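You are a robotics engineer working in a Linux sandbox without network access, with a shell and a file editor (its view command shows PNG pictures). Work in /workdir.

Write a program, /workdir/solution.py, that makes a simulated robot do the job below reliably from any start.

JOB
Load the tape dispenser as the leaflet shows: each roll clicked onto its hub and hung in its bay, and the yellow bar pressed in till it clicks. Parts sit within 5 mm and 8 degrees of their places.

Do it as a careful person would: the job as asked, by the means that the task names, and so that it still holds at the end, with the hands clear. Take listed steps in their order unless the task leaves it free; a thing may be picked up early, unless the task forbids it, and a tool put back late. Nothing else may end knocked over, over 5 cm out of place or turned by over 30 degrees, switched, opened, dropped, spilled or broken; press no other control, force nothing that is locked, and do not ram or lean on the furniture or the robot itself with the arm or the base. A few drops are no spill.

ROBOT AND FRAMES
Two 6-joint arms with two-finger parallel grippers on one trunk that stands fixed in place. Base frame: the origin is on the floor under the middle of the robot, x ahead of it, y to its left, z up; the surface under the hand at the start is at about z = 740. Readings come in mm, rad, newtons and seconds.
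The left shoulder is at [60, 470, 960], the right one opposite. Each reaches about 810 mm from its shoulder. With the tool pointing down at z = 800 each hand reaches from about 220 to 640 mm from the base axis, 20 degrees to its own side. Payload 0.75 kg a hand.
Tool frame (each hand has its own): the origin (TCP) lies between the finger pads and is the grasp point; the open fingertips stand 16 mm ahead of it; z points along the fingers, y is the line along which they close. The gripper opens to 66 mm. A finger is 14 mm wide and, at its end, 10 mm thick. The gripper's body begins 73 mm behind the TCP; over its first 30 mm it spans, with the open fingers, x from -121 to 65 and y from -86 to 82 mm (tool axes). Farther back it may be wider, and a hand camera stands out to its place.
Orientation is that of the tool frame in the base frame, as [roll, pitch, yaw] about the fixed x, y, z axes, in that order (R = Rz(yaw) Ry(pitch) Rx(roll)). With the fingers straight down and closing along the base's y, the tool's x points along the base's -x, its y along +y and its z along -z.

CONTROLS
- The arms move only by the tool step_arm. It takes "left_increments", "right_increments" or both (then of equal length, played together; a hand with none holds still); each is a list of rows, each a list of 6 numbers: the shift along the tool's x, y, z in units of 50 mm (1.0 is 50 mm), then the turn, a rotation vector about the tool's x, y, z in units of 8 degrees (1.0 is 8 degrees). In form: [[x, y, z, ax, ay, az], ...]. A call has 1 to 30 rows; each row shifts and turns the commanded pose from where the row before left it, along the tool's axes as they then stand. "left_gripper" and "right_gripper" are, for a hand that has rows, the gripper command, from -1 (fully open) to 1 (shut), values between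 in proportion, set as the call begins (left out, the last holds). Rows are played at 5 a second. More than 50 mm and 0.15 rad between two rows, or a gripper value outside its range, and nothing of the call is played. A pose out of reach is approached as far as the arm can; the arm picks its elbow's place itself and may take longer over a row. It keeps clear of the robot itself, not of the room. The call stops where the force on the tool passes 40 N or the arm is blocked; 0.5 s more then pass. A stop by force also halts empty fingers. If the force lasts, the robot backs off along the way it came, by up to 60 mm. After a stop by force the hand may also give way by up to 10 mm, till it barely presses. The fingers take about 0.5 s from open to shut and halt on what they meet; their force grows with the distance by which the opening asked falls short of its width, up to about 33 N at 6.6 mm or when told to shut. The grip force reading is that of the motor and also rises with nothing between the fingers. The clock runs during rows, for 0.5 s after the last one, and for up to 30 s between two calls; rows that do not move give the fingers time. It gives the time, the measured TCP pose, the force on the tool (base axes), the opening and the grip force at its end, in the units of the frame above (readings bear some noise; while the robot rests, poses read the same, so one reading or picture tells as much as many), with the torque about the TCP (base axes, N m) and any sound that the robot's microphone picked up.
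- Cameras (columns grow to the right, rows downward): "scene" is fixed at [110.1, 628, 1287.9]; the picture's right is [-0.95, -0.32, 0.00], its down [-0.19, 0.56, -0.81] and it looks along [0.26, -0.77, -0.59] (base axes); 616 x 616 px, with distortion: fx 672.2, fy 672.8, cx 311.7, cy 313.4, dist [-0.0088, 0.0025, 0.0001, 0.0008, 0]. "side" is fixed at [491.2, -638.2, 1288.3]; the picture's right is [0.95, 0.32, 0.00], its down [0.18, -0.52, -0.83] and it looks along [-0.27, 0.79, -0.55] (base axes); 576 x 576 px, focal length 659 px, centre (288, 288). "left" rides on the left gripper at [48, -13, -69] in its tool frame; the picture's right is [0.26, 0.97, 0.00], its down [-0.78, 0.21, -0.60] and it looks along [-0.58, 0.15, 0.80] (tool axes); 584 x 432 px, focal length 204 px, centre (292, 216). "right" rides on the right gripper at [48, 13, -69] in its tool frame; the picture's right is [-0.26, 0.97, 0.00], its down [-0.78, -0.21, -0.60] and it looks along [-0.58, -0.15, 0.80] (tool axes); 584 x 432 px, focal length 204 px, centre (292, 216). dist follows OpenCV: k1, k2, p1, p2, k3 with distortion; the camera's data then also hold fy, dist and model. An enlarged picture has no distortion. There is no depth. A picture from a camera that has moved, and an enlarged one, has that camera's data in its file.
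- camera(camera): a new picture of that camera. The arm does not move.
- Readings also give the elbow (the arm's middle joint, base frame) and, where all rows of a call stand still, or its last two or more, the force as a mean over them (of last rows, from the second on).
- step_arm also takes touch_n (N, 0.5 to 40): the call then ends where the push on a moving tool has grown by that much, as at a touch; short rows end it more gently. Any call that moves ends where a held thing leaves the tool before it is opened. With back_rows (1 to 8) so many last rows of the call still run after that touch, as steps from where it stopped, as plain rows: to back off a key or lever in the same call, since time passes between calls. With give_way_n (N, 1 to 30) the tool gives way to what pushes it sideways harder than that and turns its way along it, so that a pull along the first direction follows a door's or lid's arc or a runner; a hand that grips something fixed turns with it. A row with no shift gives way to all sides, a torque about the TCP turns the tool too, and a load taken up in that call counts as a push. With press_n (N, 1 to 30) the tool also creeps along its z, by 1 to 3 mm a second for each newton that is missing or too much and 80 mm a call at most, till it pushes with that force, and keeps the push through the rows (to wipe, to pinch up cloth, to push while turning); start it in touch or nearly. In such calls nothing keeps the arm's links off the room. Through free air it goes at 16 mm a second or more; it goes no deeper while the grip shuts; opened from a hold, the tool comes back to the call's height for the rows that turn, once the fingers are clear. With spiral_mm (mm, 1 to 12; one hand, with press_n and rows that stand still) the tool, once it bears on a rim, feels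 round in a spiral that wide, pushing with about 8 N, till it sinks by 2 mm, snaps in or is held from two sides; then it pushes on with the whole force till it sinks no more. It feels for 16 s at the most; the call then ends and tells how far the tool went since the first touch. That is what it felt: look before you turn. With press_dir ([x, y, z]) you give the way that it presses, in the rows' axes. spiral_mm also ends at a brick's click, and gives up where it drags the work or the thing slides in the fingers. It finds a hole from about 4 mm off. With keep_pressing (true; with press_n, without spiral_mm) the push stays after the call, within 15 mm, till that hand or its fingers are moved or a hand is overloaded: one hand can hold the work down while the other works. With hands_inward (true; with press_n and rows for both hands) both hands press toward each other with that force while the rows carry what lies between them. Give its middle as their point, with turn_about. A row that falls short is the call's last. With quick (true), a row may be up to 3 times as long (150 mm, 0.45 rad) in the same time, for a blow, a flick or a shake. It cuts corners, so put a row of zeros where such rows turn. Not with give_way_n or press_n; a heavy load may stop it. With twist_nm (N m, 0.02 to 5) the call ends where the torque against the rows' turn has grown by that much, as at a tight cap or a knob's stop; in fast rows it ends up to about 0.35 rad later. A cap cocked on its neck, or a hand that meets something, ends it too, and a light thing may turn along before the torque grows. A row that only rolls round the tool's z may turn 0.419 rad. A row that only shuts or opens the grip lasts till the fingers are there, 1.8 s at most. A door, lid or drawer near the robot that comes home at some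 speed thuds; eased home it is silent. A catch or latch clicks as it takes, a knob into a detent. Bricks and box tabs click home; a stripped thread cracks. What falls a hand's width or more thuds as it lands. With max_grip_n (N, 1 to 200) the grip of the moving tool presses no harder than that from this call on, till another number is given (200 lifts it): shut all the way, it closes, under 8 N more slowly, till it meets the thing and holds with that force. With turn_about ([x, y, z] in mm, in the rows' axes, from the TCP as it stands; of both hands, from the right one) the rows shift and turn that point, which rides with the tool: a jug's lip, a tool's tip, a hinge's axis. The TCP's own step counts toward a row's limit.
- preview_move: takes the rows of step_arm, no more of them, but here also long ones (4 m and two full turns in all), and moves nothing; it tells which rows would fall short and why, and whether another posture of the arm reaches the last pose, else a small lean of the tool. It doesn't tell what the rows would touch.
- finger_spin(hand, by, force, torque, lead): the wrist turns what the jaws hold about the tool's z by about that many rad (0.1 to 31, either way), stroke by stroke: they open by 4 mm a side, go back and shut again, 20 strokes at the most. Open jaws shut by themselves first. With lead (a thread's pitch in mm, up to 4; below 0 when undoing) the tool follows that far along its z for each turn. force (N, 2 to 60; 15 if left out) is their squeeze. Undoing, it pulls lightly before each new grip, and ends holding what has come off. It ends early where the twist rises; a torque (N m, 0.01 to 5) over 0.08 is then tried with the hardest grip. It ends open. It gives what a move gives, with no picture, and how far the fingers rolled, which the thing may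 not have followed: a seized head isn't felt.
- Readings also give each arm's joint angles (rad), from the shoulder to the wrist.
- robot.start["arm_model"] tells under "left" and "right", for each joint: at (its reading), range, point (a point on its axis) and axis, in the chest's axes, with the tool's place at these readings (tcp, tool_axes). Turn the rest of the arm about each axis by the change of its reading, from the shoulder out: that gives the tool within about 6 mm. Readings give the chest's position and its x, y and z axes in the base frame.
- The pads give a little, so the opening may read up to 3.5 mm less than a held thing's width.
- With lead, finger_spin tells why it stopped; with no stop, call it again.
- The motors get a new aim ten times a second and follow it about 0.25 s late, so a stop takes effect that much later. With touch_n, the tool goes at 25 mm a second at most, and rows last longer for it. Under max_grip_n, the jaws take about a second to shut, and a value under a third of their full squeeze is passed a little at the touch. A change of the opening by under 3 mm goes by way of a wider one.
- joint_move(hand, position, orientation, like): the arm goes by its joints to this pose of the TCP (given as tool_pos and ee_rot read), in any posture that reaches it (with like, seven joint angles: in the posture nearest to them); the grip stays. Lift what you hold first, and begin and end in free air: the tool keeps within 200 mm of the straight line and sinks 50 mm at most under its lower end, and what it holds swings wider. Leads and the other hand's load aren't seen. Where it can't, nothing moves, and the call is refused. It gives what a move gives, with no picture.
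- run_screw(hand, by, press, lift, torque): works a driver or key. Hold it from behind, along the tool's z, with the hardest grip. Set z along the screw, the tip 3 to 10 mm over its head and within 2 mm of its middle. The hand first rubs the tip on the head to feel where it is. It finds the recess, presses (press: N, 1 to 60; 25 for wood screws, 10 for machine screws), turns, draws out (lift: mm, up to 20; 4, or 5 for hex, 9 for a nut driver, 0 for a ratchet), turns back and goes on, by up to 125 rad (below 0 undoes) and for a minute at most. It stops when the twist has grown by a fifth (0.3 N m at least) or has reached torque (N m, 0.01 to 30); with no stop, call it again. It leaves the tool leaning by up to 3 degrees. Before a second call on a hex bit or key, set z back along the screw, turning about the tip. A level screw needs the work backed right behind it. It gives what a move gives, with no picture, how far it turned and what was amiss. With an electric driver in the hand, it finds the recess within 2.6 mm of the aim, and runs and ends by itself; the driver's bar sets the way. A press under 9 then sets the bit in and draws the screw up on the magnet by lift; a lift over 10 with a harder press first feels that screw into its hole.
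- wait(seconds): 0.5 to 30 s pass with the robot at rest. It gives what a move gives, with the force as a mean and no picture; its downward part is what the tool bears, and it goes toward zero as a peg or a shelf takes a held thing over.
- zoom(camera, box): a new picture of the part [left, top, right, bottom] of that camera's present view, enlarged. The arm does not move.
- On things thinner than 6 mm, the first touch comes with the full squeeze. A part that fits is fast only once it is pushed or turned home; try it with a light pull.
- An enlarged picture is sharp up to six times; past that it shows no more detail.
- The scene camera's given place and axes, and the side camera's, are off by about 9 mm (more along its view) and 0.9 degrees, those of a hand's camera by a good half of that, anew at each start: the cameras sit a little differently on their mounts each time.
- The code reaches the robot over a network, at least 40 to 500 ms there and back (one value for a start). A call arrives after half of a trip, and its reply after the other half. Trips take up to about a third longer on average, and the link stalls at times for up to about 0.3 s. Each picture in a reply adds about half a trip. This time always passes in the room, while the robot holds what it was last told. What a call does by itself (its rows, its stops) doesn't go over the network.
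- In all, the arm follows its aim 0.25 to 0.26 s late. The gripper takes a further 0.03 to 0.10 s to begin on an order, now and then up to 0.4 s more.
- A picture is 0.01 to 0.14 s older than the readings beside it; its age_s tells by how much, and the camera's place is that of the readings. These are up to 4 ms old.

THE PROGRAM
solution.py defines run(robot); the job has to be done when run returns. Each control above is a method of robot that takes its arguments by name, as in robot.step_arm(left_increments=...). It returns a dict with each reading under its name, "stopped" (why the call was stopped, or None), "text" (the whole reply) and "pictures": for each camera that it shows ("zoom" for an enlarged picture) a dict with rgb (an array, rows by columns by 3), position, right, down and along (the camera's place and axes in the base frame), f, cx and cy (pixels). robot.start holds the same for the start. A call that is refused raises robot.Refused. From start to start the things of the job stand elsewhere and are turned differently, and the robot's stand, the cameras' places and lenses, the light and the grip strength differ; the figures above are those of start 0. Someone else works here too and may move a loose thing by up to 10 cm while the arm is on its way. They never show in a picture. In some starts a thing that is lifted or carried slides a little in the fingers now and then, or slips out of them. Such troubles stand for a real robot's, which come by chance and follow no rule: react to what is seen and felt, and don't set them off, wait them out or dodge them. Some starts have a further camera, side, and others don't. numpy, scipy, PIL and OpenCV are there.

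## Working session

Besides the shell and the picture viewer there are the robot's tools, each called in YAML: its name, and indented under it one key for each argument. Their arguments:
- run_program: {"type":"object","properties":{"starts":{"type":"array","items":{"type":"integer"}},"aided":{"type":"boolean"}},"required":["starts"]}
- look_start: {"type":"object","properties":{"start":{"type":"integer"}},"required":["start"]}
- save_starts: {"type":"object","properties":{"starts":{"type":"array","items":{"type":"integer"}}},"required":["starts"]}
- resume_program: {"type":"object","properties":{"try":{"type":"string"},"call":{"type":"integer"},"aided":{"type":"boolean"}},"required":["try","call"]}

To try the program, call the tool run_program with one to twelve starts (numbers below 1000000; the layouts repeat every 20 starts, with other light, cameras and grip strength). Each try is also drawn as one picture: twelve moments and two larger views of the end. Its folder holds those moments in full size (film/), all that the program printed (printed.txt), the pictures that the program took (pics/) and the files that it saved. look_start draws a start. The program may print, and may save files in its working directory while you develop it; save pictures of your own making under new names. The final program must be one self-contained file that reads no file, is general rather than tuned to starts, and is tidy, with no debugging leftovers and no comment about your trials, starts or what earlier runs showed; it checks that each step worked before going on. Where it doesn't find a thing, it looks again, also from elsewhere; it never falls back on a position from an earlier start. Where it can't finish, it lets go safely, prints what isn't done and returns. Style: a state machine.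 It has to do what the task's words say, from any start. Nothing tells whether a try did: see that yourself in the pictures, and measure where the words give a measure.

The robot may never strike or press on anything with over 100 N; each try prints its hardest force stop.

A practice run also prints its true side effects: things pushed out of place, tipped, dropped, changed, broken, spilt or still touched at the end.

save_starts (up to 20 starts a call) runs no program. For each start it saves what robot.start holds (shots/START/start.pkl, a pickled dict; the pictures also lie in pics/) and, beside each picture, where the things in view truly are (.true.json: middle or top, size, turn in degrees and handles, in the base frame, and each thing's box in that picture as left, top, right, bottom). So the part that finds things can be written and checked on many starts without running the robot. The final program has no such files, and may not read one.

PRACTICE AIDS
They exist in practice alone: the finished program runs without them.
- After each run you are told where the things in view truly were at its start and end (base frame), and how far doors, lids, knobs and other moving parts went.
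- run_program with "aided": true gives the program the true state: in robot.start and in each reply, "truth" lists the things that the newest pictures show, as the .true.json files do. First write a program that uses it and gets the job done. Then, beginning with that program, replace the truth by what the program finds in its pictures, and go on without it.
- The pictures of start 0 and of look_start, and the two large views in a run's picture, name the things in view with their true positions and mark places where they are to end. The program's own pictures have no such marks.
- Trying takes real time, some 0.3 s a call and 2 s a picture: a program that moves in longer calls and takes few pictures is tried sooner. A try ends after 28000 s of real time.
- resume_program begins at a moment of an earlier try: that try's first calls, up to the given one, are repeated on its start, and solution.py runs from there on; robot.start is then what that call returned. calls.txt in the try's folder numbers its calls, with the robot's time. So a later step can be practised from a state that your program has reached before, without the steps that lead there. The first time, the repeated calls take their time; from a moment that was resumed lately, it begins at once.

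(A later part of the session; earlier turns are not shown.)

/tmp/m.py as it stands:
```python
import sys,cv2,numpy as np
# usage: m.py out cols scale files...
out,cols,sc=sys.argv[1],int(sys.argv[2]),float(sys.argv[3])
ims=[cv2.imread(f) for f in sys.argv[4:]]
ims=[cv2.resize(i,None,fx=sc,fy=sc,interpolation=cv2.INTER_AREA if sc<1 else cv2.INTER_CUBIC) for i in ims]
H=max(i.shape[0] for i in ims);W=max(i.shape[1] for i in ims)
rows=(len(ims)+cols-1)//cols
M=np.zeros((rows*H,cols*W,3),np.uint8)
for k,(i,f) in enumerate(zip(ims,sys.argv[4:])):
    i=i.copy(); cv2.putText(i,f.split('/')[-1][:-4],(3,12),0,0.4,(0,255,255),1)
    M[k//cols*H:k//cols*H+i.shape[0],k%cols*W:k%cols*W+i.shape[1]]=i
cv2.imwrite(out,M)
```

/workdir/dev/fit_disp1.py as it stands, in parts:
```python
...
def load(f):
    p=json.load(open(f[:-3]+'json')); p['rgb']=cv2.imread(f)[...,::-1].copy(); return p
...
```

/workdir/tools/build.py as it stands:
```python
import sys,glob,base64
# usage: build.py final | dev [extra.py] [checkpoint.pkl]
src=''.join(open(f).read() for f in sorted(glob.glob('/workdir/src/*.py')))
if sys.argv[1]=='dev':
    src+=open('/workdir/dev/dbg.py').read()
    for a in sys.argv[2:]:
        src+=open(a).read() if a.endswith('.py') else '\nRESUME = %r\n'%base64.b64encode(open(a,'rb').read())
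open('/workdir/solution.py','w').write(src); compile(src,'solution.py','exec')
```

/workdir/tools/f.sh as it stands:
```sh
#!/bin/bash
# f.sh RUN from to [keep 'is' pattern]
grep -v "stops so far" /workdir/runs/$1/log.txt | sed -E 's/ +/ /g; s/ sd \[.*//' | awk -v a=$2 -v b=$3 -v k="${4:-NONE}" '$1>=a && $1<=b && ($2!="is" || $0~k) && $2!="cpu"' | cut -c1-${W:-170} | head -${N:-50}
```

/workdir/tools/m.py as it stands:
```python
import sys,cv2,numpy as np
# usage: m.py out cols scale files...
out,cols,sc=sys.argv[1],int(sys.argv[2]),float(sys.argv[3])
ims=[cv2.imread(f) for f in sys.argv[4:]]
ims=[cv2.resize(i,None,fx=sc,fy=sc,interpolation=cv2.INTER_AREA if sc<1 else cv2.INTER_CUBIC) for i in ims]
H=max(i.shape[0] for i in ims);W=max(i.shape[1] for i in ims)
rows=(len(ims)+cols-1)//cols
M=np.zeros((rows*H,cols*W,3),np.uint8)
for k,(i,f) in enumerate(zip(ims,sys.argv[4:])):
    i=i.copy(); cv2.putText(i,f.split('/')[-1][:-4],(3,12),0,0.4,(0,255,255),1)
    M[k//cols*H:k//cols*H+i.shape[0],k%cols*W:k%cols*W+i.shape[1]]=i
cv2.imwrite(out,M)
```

View /tmp/m.png

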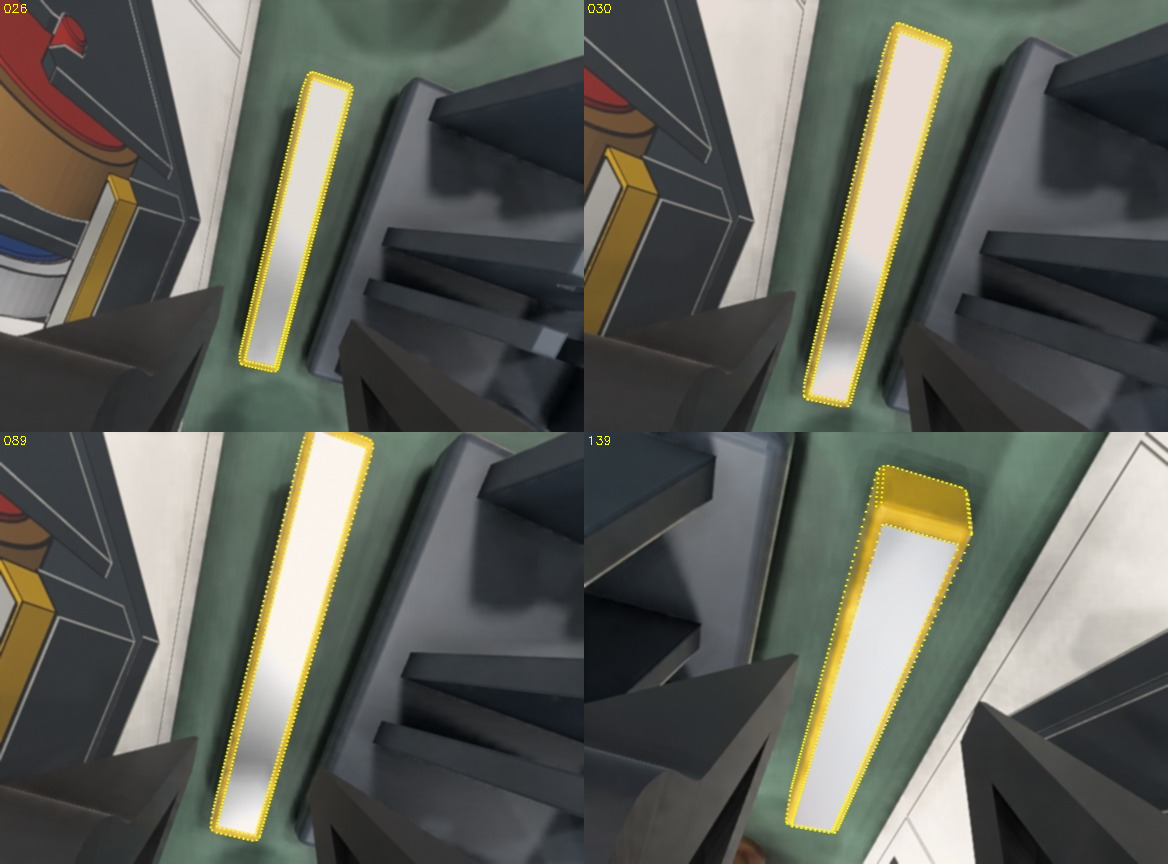

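```bash
cd /workdir && cat tools/replay.py; ls runs/036_start53/pics | head -8; python - <<'E'
import json,glob
for f in sorted(glob.glob('/workdir/runs/036_start53/pics/000_*.json')): print(f)
E
```

```text
# replay.py RUN from to NAME camera box : write a solution.py that replays logged calls and watches one thing
import pickle,sys
class U(pickle.Unpickler):
    def find_class(s,m,n):
        try: return super().find_class(m,n)
        except Exception: return object
r,a,b,name,cam,box=sys.argv[1],int(sys.argv[2]),int(sys.argv[3]),sys.argv[4],sys.argv[5],eval(sys.argv[6])
LOG=U(open(f'/workdir/runs/{r}/log.pkl','rb')).load()
import json
calls=json.loads(json.dumps([(c[1],c[2],c[3]) for c in LOG if c[0]=='call' and a<c[1]<=b and c[2] not in('zoom','camera')],default=float))
open('/workdir/solution.py','w').write(f'''CALLS={calls!r}
def run(robot):
    for n,name,kw in CALLS:
        r=getattr(robot,name)(**kw)
        z=robot.zoom(camera={cam!r},box={box!r})
        print(n,r['stopped'],r.get('heard'),[(t['centre'],t['tilt']) for t in z.get('truth',[]) if t['name']=={name!r}])
''')
000_left.json
000_left.png
000_right.json
000_right.png
000_scene.json
000_scene.png
000_side.json
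000_side.png
/workdir/runs/036_start53/pics/000_left.json
/workdir/runs/036_start53/pics/000_right.json
/workdir/runs/036_start53/pics/000_scene.json
/workdir/runs/036_start53/pics/000_side.json
```

```bash
cd /workdir && python - <<'E'
import json,numpy as np
for c in('side','scene'):
    d=json.load(open(f'/workdir/runs/036_start53/pics/000_{c}.json'))
    p=np.array([545,85,775])-d['position']; z=p@d['along']
    print(c,d.keys(), p@d['right']/z*d['f']+d['cx'], p@d['down']/z*d['f']+d['cy'])
E
```

```text
side dict_keys(['position', 'right', 'down', 'along', 'f', 'cx', 'cy', 'age_s']) 324.32976933361806 275.0886626465188
scene dict_keys(['position', 'right', 'down', 'along', 'f', 'cx', 'cy', 'fy', 'dist', 'model', 'age_s']) 160.61822345938293 420.9527865241407
```

```bash
cd /workdir && python tools/replay.py 036_start53 30 33 'tape rest bar' side '[264,195,384,315]'; cat solution.py | cut -c1-200
```

```text
CALLS=[[31, 'step_arm', {'left_increments': [[-0.04096917971928406, 0.0020229367807110066, 0.09675046520580509, -0.02406709216494137, -0.007973504152391559, -0.028020303969443917], [-0.025135085928735
def run(robot):
    for n,name,kw in CALLS:
        r=getattr(robot,name)(**kw)
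        z=robot.zoom(camera='side',box=[264, 195, 384, 315])
        print(n,r['stopped'],r.get('heard'),[(t['centre'],t['tilt']) for t in z.get('truth',[]) if t['name']=='tape rest bar'])
```

resume_program:
  try: "036_start53"
  call: 30
  aided: true

```text
start 53: the program ran to its end; ended at 91 s after 6 calls; force stops 0; side effects: tape base is still touched; picture: runs/037_start53/film.png
truly, at the start (base frame, mm): tape dispenser middle [444.0, 57.0, 785.0], turned -93.0 degrees; narrow hub middle [515.0, 200.0, 793.0], turned -90.0 degrees; wide hub middle [515.0, -80.0, 799.0], turned -90.0 degrees; double-sided tape roll middle [395.0, 217.0, 752.0], turned 7.0 degrees; kraft tape roll middle [373.0, -109.0, 758.0], turned -160.0 degrees; tape rest bar middle [552.0, 60.0, 753.0], turned -90.0 degrees; kraft snack box lid lip middle [345.0, -272.0, 744.0], turned to 12.0 degrees (shut 90.0, open 0.0); kraft snack box right lid corner flap middle [436.0, -272.0, 743.0], turned to -0.0 degrees (shut 90.0, open 0.0); kraft snack box right lid tongue middle [437.0, -308.0, 744.0], turned to -0.0 degrees (shut 36.0, open 0.0); kraft snack box left lid corner flap middle [254.0, -272.0, 743.0], turned to -0.0 degrees (shut 90.0, open 0.0); kraft snack box lid middle [345.0, -345.0, 740.0], turned to -0.0 degrees (shut 90.0, open 0.0); kraft snack box left lid tongue middle [253.0, -308.0, 744.0], turned to -0.0 degrees (shut 36.0, open 0.0); kraft snack box right lid skirt middle [434.0, -346.0, 743.0], turned to 12.0 degrees (shut 90.0, open 0.0); kraft snack box left lid skirt middle [256.0, -346.0, 743.0], turned to 12.0 degrees (shut 90.0, open 0.0); strawberry drink middle [362.0, 329.0, 782.0], turned -20.0 degrees; mango drink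 middle [432.0, 329.0, 782.0], turned -20.0 degrees
truly, at the end (base frame, mm): tape dispenser middle [444.0, 57.0, 785.0], turned -93.0 degrees; narrow hub middle [515.0, 200.0, 793.0], turned -90.0 degrees; wide hub middle [515.0, -80.0, 799.0], turned -90.0 degrees; double-sided tape roll middle [395.0, 217.0, 752.0], turned 7.0 degrees; kraft tape roll middle [373.0, -109.0, 758.0], turned -160.0 degrees; tape rest bar middle [552.0, 60.0, 753.0], turned -90.0 degrees; leaflet middle [679.0, 68.0, 873.0], turned -89.0 degrees; mango drink middle [432.0, 329.0, 782.0], turned -20.0 degrees; strawberry drink middle [362.0, 329.0, 782.0], turned -20.0 degrees; mango drink middle [502.0, 397.0, 782.0], turned 15.0 degrees; strawberry drink middle [432.0, 397.0, 782.0], turned -55.0 degrees; kraft snack box back wall middle [345.0, -436.0, 740.0], turned to -0.0 degrees (shut 90.0, open 0.0); kraft snack box lid middle [345.0, -345.0, 740.0], turned to -0.0 degrees (shut 90.0, open 0.0); kraft snack box left back corner flap middle [261.0, -440.0, 740.0], turned to 0.0 degrees (shut 90.0, open 0.0); kraft snack box left lid skirt middle [256.0, -346.0, 743.0], turned to 12.0 degrees (shut 90.0, open 0.0); mango drink middle [362.0, 397.0, 782.0], turned -90.0 degrees
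truly, parts that move: kraft snack box lid lip turns from 90 (shut) to 0 (open) degrees: 12 at the start, 12 to 12 on the way, 12 at the end; kraft snack box right lid corner flap turns from 90 (shut) to 0 (open) degrees: -0 at the start, -0 to -0 on the way, -0 at the end; kraft snack box right lid tongue turns from 36 (shut) to 0 (open) degrees: -0 at the start, -0 to -0 on the way, -0 at the end; kraft snack box left lid corner flap turns from 90 (shut) to 0 (open) degrees: -0 at the start, -0 to -0 on the way, -0 at the end; kraft snack box lid turns from 90 (shut) to 0 (open) degrees: -0 at the start, -0 to -0 on the way, -0 at the end; kraft snack box left lid tongue turns from 36 (shut) to 0 (open) degrees: -0 at the start, -0 to -0 on the way, -0 at the end; kraft snack box right lid skirt turns from 90 (shut) to 0 (open) degrees: 12 at the start, 12 to 12 on the way, 12 at the end; kraft snack box left lid skirt turns from 90 (shut) to 0 (open) degrees: 12 at the start, 12 to 12 on the way, 12 at the end
31 None None [([552.0, 60.0, 753.0], 0)]
32 None None [([552.0, 60.0, 753.0], 0)]
33 None None [([552.0, 60.0, 753.0], 0)]
```

```bash
cd /workdir && ls runs/037_start53/pics; python tools/m.py /tmp/m.png 2 1.0 $(ls runs/037_start53/pics/*zoom*.png | head -2)
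```

```text
040_zoom.json
040_zoom.png
042_zoom.json
042_zoom.png
045_zoom.json
045_zoom.png
047_zoom.json
047_zoom.png
```

View /tmp/m.png

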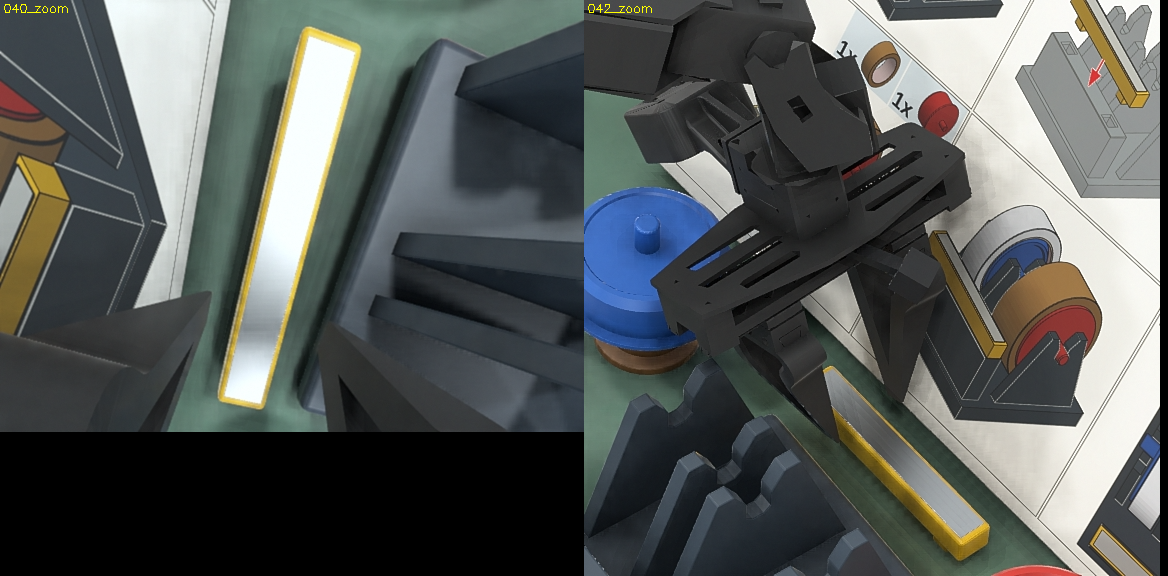

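```bash
cd /workdir && python tools/m.py /tmp/m.png 2 1.0 runs/037_start53/pics/045_zoom.png runs/037_start53/pics/047_zoom.png
```

```text
(no output)
```

View /tmp/m.png

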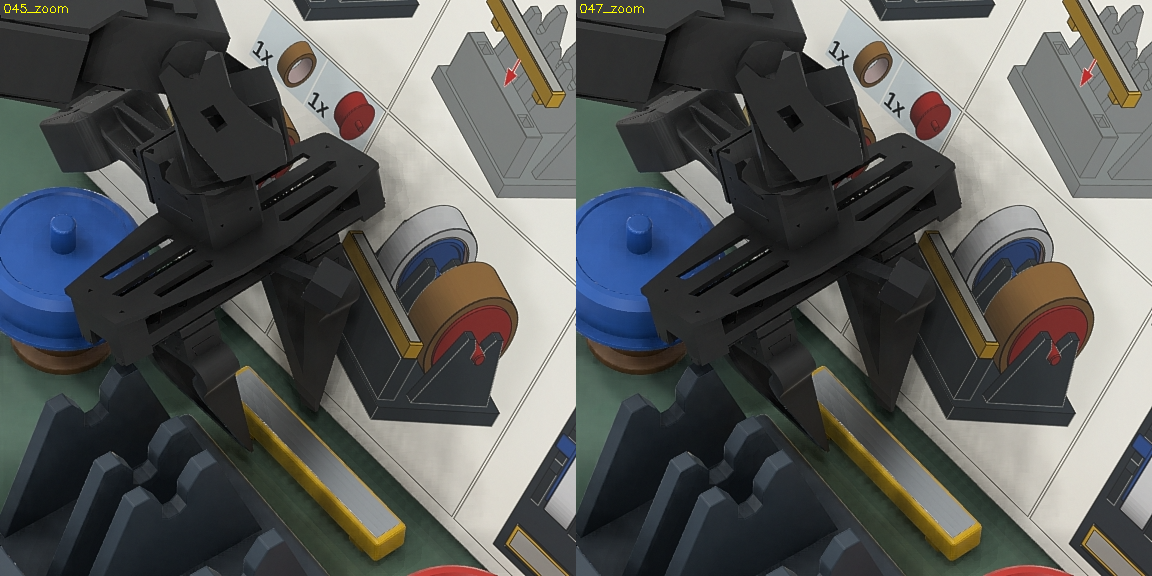

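```bash
cd /workdir && N=70 W=200 tools/f.sh 036_start51 36 66 'dispenser' | grep -v ' step '; python tools/m.py /tmp/m.png 2 1.0 runs/036_start51/ov/042.jpg runs/036_start51/ov/060.jpg runs/036_start51/ov/063.jpg runs/036_start51/ov/038.jpg
```

```text
37 is dispenser None [370.7 74.2 785.1] [ -0. -0. -87.7] truth None
38 fit e0.56 c0.19 sh0.71
38 fit e0.64 c0.18 sh0.46
38 track l bar True e0.64 c0.18 sh0.46 [ -6.5 10.6 -23.7 -5.1 3.9 0.5]
38 plan 0.99 [2.55]
38 STATE set_bar
38 plan 0.99 [1.86]
41 travel l 3 calls [-0.99, 0.51, 1.32, 0.01, 1.4, 0.59] miss [-6.3 -9.1 -1. -3. 0.5 2.4] tool [319.3 83. 921.4]
42 fit e0.60 c0.55 sh0.72
42 fit e0.60 c0.55 sh0.72
42 track l dispenser True e0.60 c0.55 sh0.72 [ 1.3 -1.1 0.2 -0.3 -0.4 -0.1]
42 fit e0.46 c-0.01 sh0.59
42 fit e0.59 c0.31 sh0.57
42 track l bar True e0.59 c0.31 sh0.57 [ -3.7 -12.4 19.5 5.8 -2.8 -0. ]
42 SETBACK set_bar the dispenser has been moved
42 is dispenser None [369.9 73.7 785.1] [ -0.1 -0. -87.7] truth None
42 STATE recover
43 grip r 65.9 -> 65.9
44 is dispenser None [369.9 73.7 785.1] [ -0.1 -0. -87.7] truth None
44 STATE survey
46 travel l 2 calls [-0.24, -0.23, 1.76, -0.0, 1.62, -0.24] miss [ 0.2 -21.7 1.4 0.2 -2.3 -1.2] tool [ 332.6 402.4 1084.6]
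48 travel r 2 calls [1.1, 0.5, 0.89, -0.07, 1.42, 1.08] miss [ 4. 4.8 -6.5 2.3 9.4 -6.4] tool [ 318.8 20.8 1065.1]
50 track r dispenser True e0.69 c0.73 sh1.00 [-1.7 2.4 -0.1 0.1 0.1 0.2]
51 track r narrow hub True e0.64 c0.94 sh0.97 [-1.3 -1. 1.7 -0.3 0.2 0. ]
52 track r white roll True e0.81 c0.71 sh1.00 [ 0.2 -0.3 -1.5 -0.1 -0.1 0. ]
53 track r wide hub True e0.72 c0.93 sh0.62 [-1.4 -0.5 0.6 -0.1 -0.1 -0. ]
54 track r kraft roll True e0.77 c0.43 sh1.00 [ 0.1 -0.6 -1. 0. 0. -0. ]
54 is dispenser None [370. 75.1 785.1] [ -0.1 -0. -87.7] truth None
55 fit e0.58 c0.16 sh0.62
55 fit e0.61 c0.16 sh0.61
55 track l bar True e0.61 c0.16 sh0.61 [ 9. -0.7 -1.6 -0.8 -3.3 0.7]
55 plan 0.99 [2.18]
55 STATE set_bar
57 travel r 2 calls [0.24, -0.23, 1.76, 0.0, 1.62, 0.24] miss [ 5.5 -4.8 -2.3 -3.6 -0.6 4.9] tool [ 341.1 -394.6 1082.6]
57 plan 0.99 [3.28]
59 travel l 2 calls [-1.02, 0.41, 1.56, 0.01, 1.12, 0.58] miss [-1.7 -3.4 7. 3. -0.9 -4.2] tool [303.9 87.6 897.6]
60 track l dispenser True e0.71 c0.69 sh0.71 [-0.3 0. 0. -0.1 0. 0. ]
60 fit e0.61 c0.33 sh0.69
60 fit e0.61 c0.34 sh0.69
60 track l bar True e0.61 c0.34 sh0.69 [1.9 0.1 0.3 0.3 5.6 0. ]
63 track l dispenser True e0.73 c0.74 sh0.64 [ 0.4 -0.3 0.2 0.1 -0.1 -0.1]
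63 fit e0.60 c0.29 sh0.71
63 track l bar True e0.76 c0.42 sh0.59 [26.6 0.2 0.4 0.3 3.3 -1. ]
63 SETBACK set_bar the dispenser has been moved
63 is dispenser None [369.8 75. 785.1] [ -0.1 -0. -87.7] truth None
63 STATE recover
64 grip r 65.9 -> 65.9
66 is dispenser None [369.8 75. 785.1] [ -0.1 -0. -87.7] truth None
66 STATE survey
```

View /tmp/m.png

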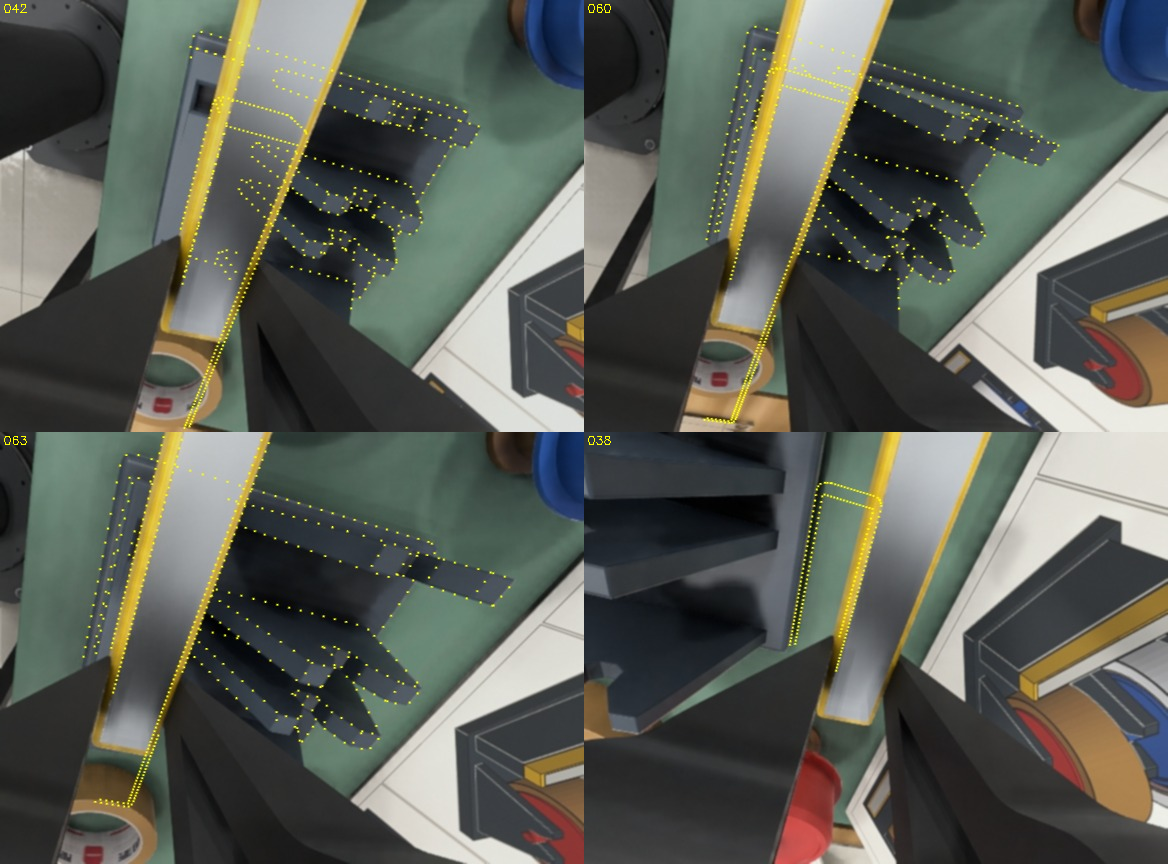

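```bash
cd /workdir && N=70 W=200 tools/f.sh 036_start51 22 38 'bar' ; N=70 W=200 tools/f.sh 036_start51 74 107 'bar' | grep -E 'track|is|STATE|heard'; python tools/m.py /tmp/m.png 2 1.0 runs/036_start51/ov/026.jpg runs/036_start51/ov/030.jpg runs/036_start51/ov/084.jpg runs/036_start51/ov/089.jpg; ls runs/036_start51/ov | tr '\n' ' '
```

```text
22 track l bar True e0.78 c0.41 sh1.00 [ 0.9 -0.2 -0.4 -0.3 -0.2 0.1]
22 is bar None [478.6 51.2 752.9] [-0.1 0. 91.9] truth None
22 STATE pick
22 plan 0.52 lw18 3 [2.73, 0.0, 1.16, 0.03, -0.0, 0.0]
23 grip l 36.0 -> 35.9
25 travel l 2 calls [-0.79, 1.01, 0.66, 0.04, 1.45, 0.77] miss [ 0.7 1.5 3.3 3.1 -5.4 -4.1] tool [478.9 62.5 838.1]
26 track l bar True e0.84 c0.59 sh1.00 [-1.4 0.7 0.1 -1.3 -0.7 -0. ]
27 step l [ -1. -1. -14.] miss [ 0.6 2. -0.4 0. 0.1 0.1] F [ 2.4 -0.4 2.6] 35.9
28 step l [ -1.6 -3. -13.6] miss [ 0.4 0.5 -0.6 -0. 0.2 -0. ] F [ 0.8 -1.4 2.4] 35.9
29 step l [ -1.5 -1.5 -13.4] miss [-0.2 -0.3 -0.1 0. -0.1 -0.3] F [-0.3 0.3 2.4] 35.9
30 track l bar True e0.84 c0.51 sh1.00 [ 0.2 -0.4 -0.4 0.4 -0.1 0.1]
31 step l [ 0.4 0.3 -13.1] miss [-1.5 0.7 -2.1 0.3 0.2 -0.1] F [-7.3 7.9 1.9] 35.9
32 step l [ 1.9 -0.4 -11. ] miss [-0.6 -0.7 1.8 -0. 0.1 -0. ] F [ 1.8 -2. 6.9] 36.6
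33 grip l 0 -> 17.1
34 step l [-0.1 0.1 17.5] miss [ -2.1 2. -11.7 0.7 0.7 -0. ] F [ 0.3 -1. -4.7] 17.1
35 step l [ 2. -1.9 29.2] miss [-0.2 0.3 -2.3 0.4 0.4 0. ] F [ 0.6 -0.7 -3.4] 17.1
36 step l [ 0.1 -0.3 19.8] miss [ 0.6 -0.5 2.3 -0.2 -0.2 -0. ] F [ 8.4 -8.6 -2.8] 17.1
37 step l [-0.7 0.6 15.2] miss [-0.7 0.1 -1.6 -0.1 0.1 0. ] F [ 1.1 -0.6 -5.1] 17.1
37 is bar left [477.3 51.4 824.6] [ 0.2 0.2 92. ] truth None
38 fit e0.56 c0.19 sh0.71
38 fit e0.64 c0.18 sh0.46
38 track l bar True e0.64 c0.18 sh0.46 [ -6.5 10.6 -23.7 -5.1 3.9 0.5]
38 plan 0.99 [2.55]
38 STATE set_bar
38 plan 0.99 [1.86]
74 track r wide hub True e0.69 c0.93 sh1.00 [-0.9 -0.3 0.9 0.1 -0.1 0. ]
75 track r kraft roll True e0.80 c0.33 sh0.85 [-0. -0.1 -1.5 0.4 -0. 0.1]
75 is bar left [ 315.2 401.4 1061.1] [ 2.5 4.8 -177.7] truth None
75 STATE survey
77 travel r 2 calls [1.06, 0.55, 0.88, -0.08, 1.27, 1.03] miss [ 6.5 4.6 -2.9 -4.1 1.2 -3.7] tool [ 357.1 38.6 1049.6]
79 track r dispenser True e0.71 c0.73 sh0.90 [-0.9 1.6 -0.1 0.3 0. 0. ]
80 track r narrow hub True e0.66 c0.94 sh1.00 [-1.1 -0.4 1.3 -0.3 0.2 -0. ]
81 track r white roll True e0.81 c0.67 sh0.67 [ 0.2 0.4 -1.4 -0. 0. 0. ]
82 track r wide hub True e0.69 c0.93 sh0.90 [-0.8 0.4 1. -0. 0.1 0. ]
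83 track r kraft roll True e0.77 c0.45 sh0.95 [-0. -0.1 -0.4 -0.1 -0. 0. ]
83 is bar left [ 314. 402.8 1060.9] [ 2.5 4.8 -177.6] truth None
84 track l bar True e0.82 c0.35 sh0.62 [10.9 -0.1 -3.5 0.2 5.6 -0.3]
84 STATE set_bar
86 travel r 2 calls [0.24, -0.23, 1.76, 0.0, 1.62, 0.24] miss [-2.3 -9.2 3.1 2.4 -4.7 3.2] tool [ 342.1 -394.6 1082.6]
88 travel l 2 calls [-1.11, 0.7, 1.06, 0.13, 1.53, 0.44] miss [-4. 3.8 0.4 -1.9 0.6 -3.9] tool [303.9 38.8 895.9]
89 track l dispenser True e0.75 c0.70 sh0.74 [-0.1 0. 0. -0. -0. -0.1]
89 track l bar True e0.83 c0.45 sh0.62 [ 5. 0.1 0.6 -0.2 -0.1 -0.1]
90 step l [ 1.4 -1.9 -15.2] miss [ 0.3 0.3 -1.7 0.1 0.1 0. ] F [-0.4 0.8 2. ] 17.1
91 step l [ 1.1 -2.3 -13.5] miss [-0. -0.3 -0.5 -0.1 -0. 0. ] F [ 0.8 -0.6 2.4] 17.1
92 track l dispenser True e0.78 c0.69 sh0.75 [ 0.1 -0.5 0.1 0.1 0. 0. ]
92 track l bar True e0.86 c0.44 sh0.61 [ 4.6 0. 0. 0.1 0.3 -0.1]
93 step l [ -0.2 -4.7 -17.8] miss [ 1.2 0.4 -0.6 0. -0. 0.1] F [-3.2 8.6 0.6] 17.1
94 track l dispenser True e0.79 c0.66 sh0.63 [0.1 0.3 0.4 0.1 0.1 0.1]
94 track l bar True e0.86 c0.43 sh0.61 [ 0. 0. 0. 0. 0.1 -0. ]
95 step l [-0.9 -0.6 -1.2] miss [ 1.2 -0.1 1. -0.2 -0. 0.1] F [1. 1.9 0.6] 17.1
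96 step l [-1.2 0.1 -6. ] miss [ 0.5 0.1 -0.2 -0.1 -0. 0. ] F [1.3 0.5 2.6] 17.1
97 step l [-0.5 -0.1 -3.8] miss [0.3 0.2 0.4 0. 0.1 0.1] F [ 1.3 -0.6 1.9] 17.1
98 step l [-0.3 -0.2 -4.4] miss [0.3 0.2 1. 0.1 0.2 0.1] F [ 0. -0.6 2.2] 17.1
99 step l [-0.3 -0.2 -5. ] miss [0.3 0.1 2.1 0.1 0.1 0.2] F [ 0.6 -0.8 3.5] 17.1
100 ! step_arm None ['heard: snap']
103 step l [ 0. -0. 17.3] miss [-0.8 0.3 -6.5 0.7 0.5 0.1] F [ 0.8 -0.7 -2.9] 30.1
104 step l [ 0.8 -0.3 23.8] miss [-0. -0. 0.1 0.1 0.1 -0.2] F [ 0.2 -1.5 -3. ] 30.1
105 step l [ 0. 0. 17.2] miss [ 0.1 0.1 -1. 0.2 0.1 -0.4] F [ 0.2 -1. -3.8] 30.1
106 step l [-0.1 -0.1 18.3] miss [-0.3 -0.1 -1.2 0. 0.2 -0.1] F [ 0.6 -0.8 -3.2] 30.1
107 track l dispenser True e0.77 c0.66 sh0.90 [ 0.1 0.4 -0.2 0. -0. -0. ]
107 track l bar True e0.85 c0.57 sh0.97 [-0.2 0. -0.2 0.3 -0.6 0.1]
107 is bar None [305.1 72.9 805.8] [ 0.4 -0.6 92.4] truth None
107 STATE pick
006.jpg 007.jpg 008.jpg 009.jpg 010.jpg 011.jpg 017.jpg 018.jpg 019.jpg 020.jpg 021.jpg 022.jpg 026.jpg 030.jpg 038.jpg 042.jpg 050.jpg 051.jpg 052.jpg 053.jpg 054.jpg 055.jpg 060.jpg 063.jpg 072.jpg 073.jpg 074.jpg 075.jpg 079.jpg 080.jpg 081.jpg 082.jpg 083.jpg 084.jpg 089.jpg 092.jpg 094.jpg 107.jpg 112.jpg 116.jpg 124.jpg 128.jpg 131.jpg 139.jpg 145.jpg 149.jpg 153.jpg 161.jpg 165.jpg 169.jpg 177.jpg 180.jpg 184.jpg 188.jpg 198.jpg 205.jpg 209.jpg 213.jpg 221.jpg 228.jpg 231.jpg 257.jpg 263.jpg 267.jpg 283.jpg 284.jpg 285.jpg 286.jpg 287.jpg 288.jpg 289.jpg 295.jpg 299.jpg 303.jpg 311.jpg 315.jpg 318.jpg 327.jpg 333.jpg 337.jpg 341.jpg 349.jpg 353.jpg 357.jpg 365.jpg 368.jpg 372.jpg 376.jpg 384.jpg 390.jpg 392.jpg 418.jpg 424.jpg 425.jpg 426.jpg 427.jpg 
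```

```bash
cd /workdir && python tools/build.py dev
```

```text
(no output)
```

run_program:
  starts: [58,59,60,61,62,63,64,65,66,67,68,69]
  aided: false

```text
start 58: the program ran to its end; ended at 577 s after 326 calls; force stops 0; side effects: none; picture: runs/038_start58/film.png
truly, at the start (base frame, mm): tape dispenser middle [404.0, 62.0, 785.0], turned 86.0 degrees; narrow hub middle [515.0, 200.0, 793.0], turned -90.0 degrees; wide hub middle [515.0, -80.0, 799.0], turned -90.0 degrees; double-sided tape roll middle [405.0, 215.0, 752.0], turned -92.0 degrees; kraft tape roll middle [371.0, -94.0, 758.0], turned 104.0 degrees; tape rest bar middle [541.0, 84.0, 753.0], turned -89.0 degrees; kraft snack box lid lip middle [345.0, -272.0, 744.0], turned to 12.0 degrees (shut 90.0, open 0.0); kraft snack box right lid corner flap middle [436.0, -272.0, 743.0], turned to -0.0 degrees (shut 90.0, open 0.0); kraft snack box left lid corner flap middle [254.0, -272.0, 743.0], turned to -0.0 degrees (shut 90.0, open 0.0); kraft snack box right lid tongue middle [437.0, -308.0, 744.0], turned to -0.0 degrees (shut 36.0, open 0.0); kraft snack box left lid tongue middle [253.0, -308.0, 744.0], turned to -0.0 degrees (shut 36.0, open 0.0); kraft snack box lid middle [345.0, -345.0, 740.0], turned to -0.0 degrees (shut 90.0, open 0.0); kraft snack box right lid skirt middle [434.0, -346.0, 743.0], turned to 12.0 degrees (shut 90.0, open 0.0); strawberry drink middle [362.0, 329.0, 782.0], turned -20.0 degrees; kraft snack box left lid skirt middle [256.0, -346.0, 743.0], turned to 12.0 degrees (shut 90.0, open 0.0); mango drink middle [432.0, 329.0, 782.0], turned -20.0 degrees
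truly, at the end (base frame, mm): tape dispenser middle [404.0, 62.0, 785.0], turned 86.0 degrees; narrow hub middle [384.0, 25.0, 812.0], turned -4.0 degrees; wide hub middle [388.0, 94.0, 812.0], turned 176.0 degrees; double-sided tape roll middle [384.0, 27.0, 812.0], turned -4.0 degrees; kraft tape roll middle [388.0, 93.0, 812.0], turned -4.0 degrees; tape rest bar middle [468.0, 57.0, 807.0], turned -94.0 degrees; mango drink middle [362.0, 397.0, 782.0], turned -90.0 degrees; strawberry drink middle [362.0, 329.0, 782.0], turned -20.0 degrees; strawberry drink middle [362.0, 465.0, 782.0], turned -90.0 degrees; strawberry drink middle [432.0, 397.0, 782.0], turned -55.0 degrees; mango drink middle [432.0, 329.0, 782.0], turned -20.0 degrees; mango drink middle [432.0, 465.0, 782.0], turned -55.0 degrees; kraft snack box back wall middle [345.0, -436.0, 740.0], turned to -0.0 degrees (shut 90.0, open 0.0); kraft snack box lid middle [345.0, -345.0, 740.0], turned to -0.0 degrees (shut 90.0, open 0.0); mango drink middle [502.0, 397.0, 782.0], turned 15.0 degrees; kraft snack box left lid skirt middle [256.0, -346.0, 743.0], turned to 12.0 degrees (shut 90.0, open 0.0)
truly, parts that move: kraft snack box lid lip turns from 90 (shut) to 0 (open) degrees: 12 at the start, 12 to 12 on the way, 12 at the end; kraft snack box right lid corner flap turns from 90 (shut) to 0 (open) degrees: -0 at the start, -0 to -0 on the way, -0 at the end; kraft snack box left lid corner flap turns from 90 (shut) to 0 (open) degrees: -0 at the start, -0 to -0 on the way, -0 at the end; kraft snack box right lid tongue turns from 36 (shut) to 0 (open) degrees: -0 at the start, -0 to -0 on the way, -0 at the end; kraft snack box left lid tongue turns from 36 (shut) to 0 (open) degrees: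 -0 at the start, -0 to -0 on the way, -0 at the end; kraft snack box lid turns from 90 (shut) to 0 (open) degrees: -0 at the start, -0 to -0 on the way, -0 at the end; kraft snack box right lid skirt turns from 90 (shut) to 0 (open) degrees: 12 at the start, 12 to 12 on the way, 12 at the end; kraft snack box left lid skirt turns from 90 (shut) to 0 (open) degrees: 12 at the start, 12 to 12 on the way, 12 at the end
The dispenser is loaded.

start 59: the program ran to its end; ended at 732 s after 338 calls; force stops 0; side effects: none; picture: runs/038_start59/film.png
truly, at the start (base frame, mm): tape dispenser middle [372.0, -34.0, 785.0], turned -84.0 degrees; narrow hub middle [465.0, 100.0, 793.0], turned -90.0 degrees; wide hub middle [465.0, -180.0, 799.0], turned -90.0 degrees; double-sided tape roll middle [328.0, 131.0, 752.0], turned -87.0 degrees; kraft tape roll middle [354.0, -195.0, 758.0], turned -91.0 degrees; tape rest bar middle [499.0, -49.0, 753.0], turned -89.0 degrees; mango drink middle [382.0, 229.0, 782.0], turned -20.0 degrees; strawberry drink middle [312.0, 229.0, 782.0], turned -20.0 degrees; kraft snack box right lid corner flap middle [386.0, -372.0, 743.0], turned to -0.0 degrees (shut 90.0, open 0.0); kraft snack box right lid tongue middle [387.0, -408.0, 744.0], turned to -0.0 degrees (shut 36.0, open 0.0); kraft snack box lid lip middle [295.0, -372.0, 744.0], turned to 12.0 degrees (shut 90.0, open 0.0); strawberry drink middle [382.0, 297.0, 782.0], turned -55.0 degrees; mango drink middle [312.0, 297.0, 782.0], turned -90.0 degrees; kraft snack box right lid skirt middle [384.0, -446.0, 743.0], turned to 12.0 degrees (shut 90.0, open 0.0); kraft snack box lid middle [295.0, -445.0, 740.0], turned to -0.0 degrees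 (shut 90.0, open 0.0); mango drink middle [452.0, 297.0, 782.0], turned 15.0 degrees
truly, at the end (base frame, mm): tape dispenser middle [372.0, -34.0, 785.0], turned -84.0 degrees; narrow hub middle [387.0, 6.0, 812.0], turned -174.0 degrees; wide hub middle [393.0, -61.0, 812.0], turned 7.0 degrees; double-sided tape roll middle [387.0, 5.0, 812.0], turned -174.0 degrees; kraft tape roll middle [393.0, -60.0, 812.0], turned 7.0 degrees; tape rest bar middle [308.0, -41.0, 807.0], turned -84.0 degrees; strawberry drink middle [312.0, 365.0, 782.0], turned -90.0 degrees; mango drink middle [382.0, 365.0, 782.0], turned -55.0 degrees; mango drink middle [312.0, 297.0, 782.0], turned -90.0 degrees; strawberry drink middle [382.0, 297.0, 782.0], turned -55.0 degrees; strawberry drink middle [452.0, 365.0, 782.0], turned 15.0 degrees; kraft snack box right lid tongue middle [387.0, -408.0, 744.0], turned to -0.0 degrees (shut 36.0, open 0.0); kraft snack box lid lip middle [295.0, -372.0, 744.0], turned to 12.0 degrees (shut 90.0, open 0.0); kraft snack box right lid corner flap middle [386.0, -372.0, 743.0], turned to -0.0 degrees (shut 90.0, open 0.0); kraft snack box right lid skirt middle [384.0, -446.0, 743.0], turned to 12.0 degrees (shut 90.0, open 0.0); kraft drinks carrier middle [355.0, 500.0, 765.0], turned -90.0 degrees
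truly, parts that move: kraft snack box right lid corner flap turns from 90 (shut) to 0 (open) degrees: -0 at the start, -0 to -0 on the way, -0 at the end; kraft snack box right lid tongue turns from 36 (shut) to 0 (open) degrees: -0 at the start, -0 to -0 on the way, -0 at the end; kraft snack box lid lip turns from 90 (shut) to 0 (open) degrees: 12 at the start, 12 to 12 on the way, 12 at the end; kraft snack box right lid skirt turns from 90 (shut) to 0 (open) degrees: 12 at the start, 12 to 12 on the way, 12 at the end; kraft snack box lid turns from 90 (shut) to 0 (open) degrees: -0 at the start, -0 to -0 on the way, -0 at the end; kraft snack box left lid tongue turns from 36 (shut) to 0 (open) degrees: -0 at the start, -0 to -0 on the way, -0 at the end; kraft snack box left lid corner flap turns from 90 (shut) to 0 (open) degrees: -0 at the start, -0 to -0 on the way, -0 at the end; kraft snack box left lid skirt turns from 90 (shut) to 0 (open) degrees: 12 at the start, 12 to 12 on the way, 12 at the end
The dispenser is loaded.

start 60: the program ran to its end; ended at 620 s after 333 calls; force stops 0; side effects: none; picture: runs/038_start60/film.png
truly, at the start (base frame, mm): tape dispenser middle [373.0, 8.0, 785.0], turned -85.0 degrees; narrow hub middle [465.0, 150.0, 793.0], turned -90.0 degrees; wide hub middle [465.0, -130.0, 799.0], turned -90.0 degrees; double-sided tape roll middle [328.0, 180.0, 752.0], turned -80.0 degrees; kraft tape roll middle [331.0, -156.0, 758.0], turned -80.0 degrees; tape rest bar middle [500.0, 13.0, 753.0], turned -89.0 degrees; strawberry drink middle [312.0, 279.0, 782.0], turned -20.0 degrees; kraft snack box lid lip middle [295.0, -322.0, 744.0], turned to 12.0 degrees (shut 90.0, open 0.0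); mango drink middle [382.0, 279.0, 782.0], turned -20.0 degrees; kraft snack box right lid corner flap middle [386.0, -322.0, 743.0], turned to -0.0 degrees (shut 90.0, open 0.0); kraft snack box left lid corner flap middle [204.0, -322.0, 743.0], turned to -0.0 degrees (shut 90.0, open 0.0); kraft snack box right lid tongue middle [387.0, -358.0, 744.0], turned to -0.0 degrees (shut 36.0, open 0.0); kraft snack box left lid tongue middle [203.0, -358.0, 744.0], turned to -0.0 degrees (shut 36.0, open 0.0); mango drink middle [312.0, 347.0, 782.0], turned -90.0 degrees; kraft snack box lid middle [295.0, -395.0, 740.0], turned to -0.0 degrees (shut 90.0, open 0.0); kraft snack box right lid skirt middle [384.0, -396.0, 743.0], turned to 12.0 degrees (shut 90.0, open 0.0)
truly, at the end (base frame, mm): tape dispenser middle [373.0, 8.0, 785.0], turned -85.0 degrees; narrow hub middle [387.0, 47.0, 812.0], turned -176.0 degrees; wide hub middle [393.0, -20.0, 812.0], turned 4.0 degrees; double-sided tape roll middle [387.0, 46.0, 812.0], turned -176.0 degrees; kraft tape roll middle [393.0, -19.0, 812.0], turned 4.0 degrees; tape rest bar middle [309.0, 2.0, 807.0], turned -85.0 degrees; strawberry drink middle [312.0, 415.0, 782.0], turned -90.0 degrees; mango drink middle [382.0, 415.0, 782.0], turned -55.0 degrees; mango drink middle [312.0, 347.0, 782.0], turned -90.0 degrees; strawberry drink middle [382.0, 347.0, 782.0], turned -55.0 degrees; strawberry drink middle [452.0, 415.0, 782.0], turned 15.0 degrees; strawberry drink middle [312.0, 279.0, 782.0], turned -20.0 degrees; mango drink middle [452.0, 347.0, 782.0], turned 15.0 degrees; mango drink middle [382.0, 279.0, 782.0], turned -20.0 degrees; kraft snack box right lid skirt middle [384.0, -396.0, 743.0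], turned to 12.0 degrees (shut 90.0, open 0.0); kraft snack box right lid tongue middle [387.0, -358.0, 744.0], turned to -0.0 degrees (shut 36.0, open 0.0)
truly, parts that move: kraft snack box lid lip turns from 90 (shut) to 0 (open) degrees: 12 at the start, 12 to 12 on the way, 12 at the end; kraft snack box right lid corner flap turns from 90 (shut) to 0 (open) degrees: -0 at the start, -0 to -0 on the way, -0 at the end; kraft snack box left lid corner flap turns from 90 (shut) to 0 (open) degrees: -0 at the start, -0 to -0 on the way, -0 at the end; kraft snack box right lid tongue turns from 36 (shut) to 0 (open) degrees: -0 at the start, -0 to -0 on the way, -0 at the end; kraft snack box left lid tongue turns from 36 (shut) to 0 (open) degrees: -0 at the start, -0 to -0 on the way, -0 at the end; kraft snack box lid turns from 90 (shut) to 0 (open) degrees: -0 at the start, -0 to -0 on the way, -0 at the end; kraft snack box right lid skirt turns from 90 (shut) to 0 (open) degrees: 12 at the start, 12 to 12 on the way, 12 at the end; kraft snack box back wall turns from 90 (shut) to 0 (open) degrees: -0 at the start, -0 to -0 on the way, -0 at the end
The dispenser is loaded.

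start 61: the program ran to its end; ended at 633 s after 355 calls; force stops 0; side effects: none; picture: runs/038_start61/film.png
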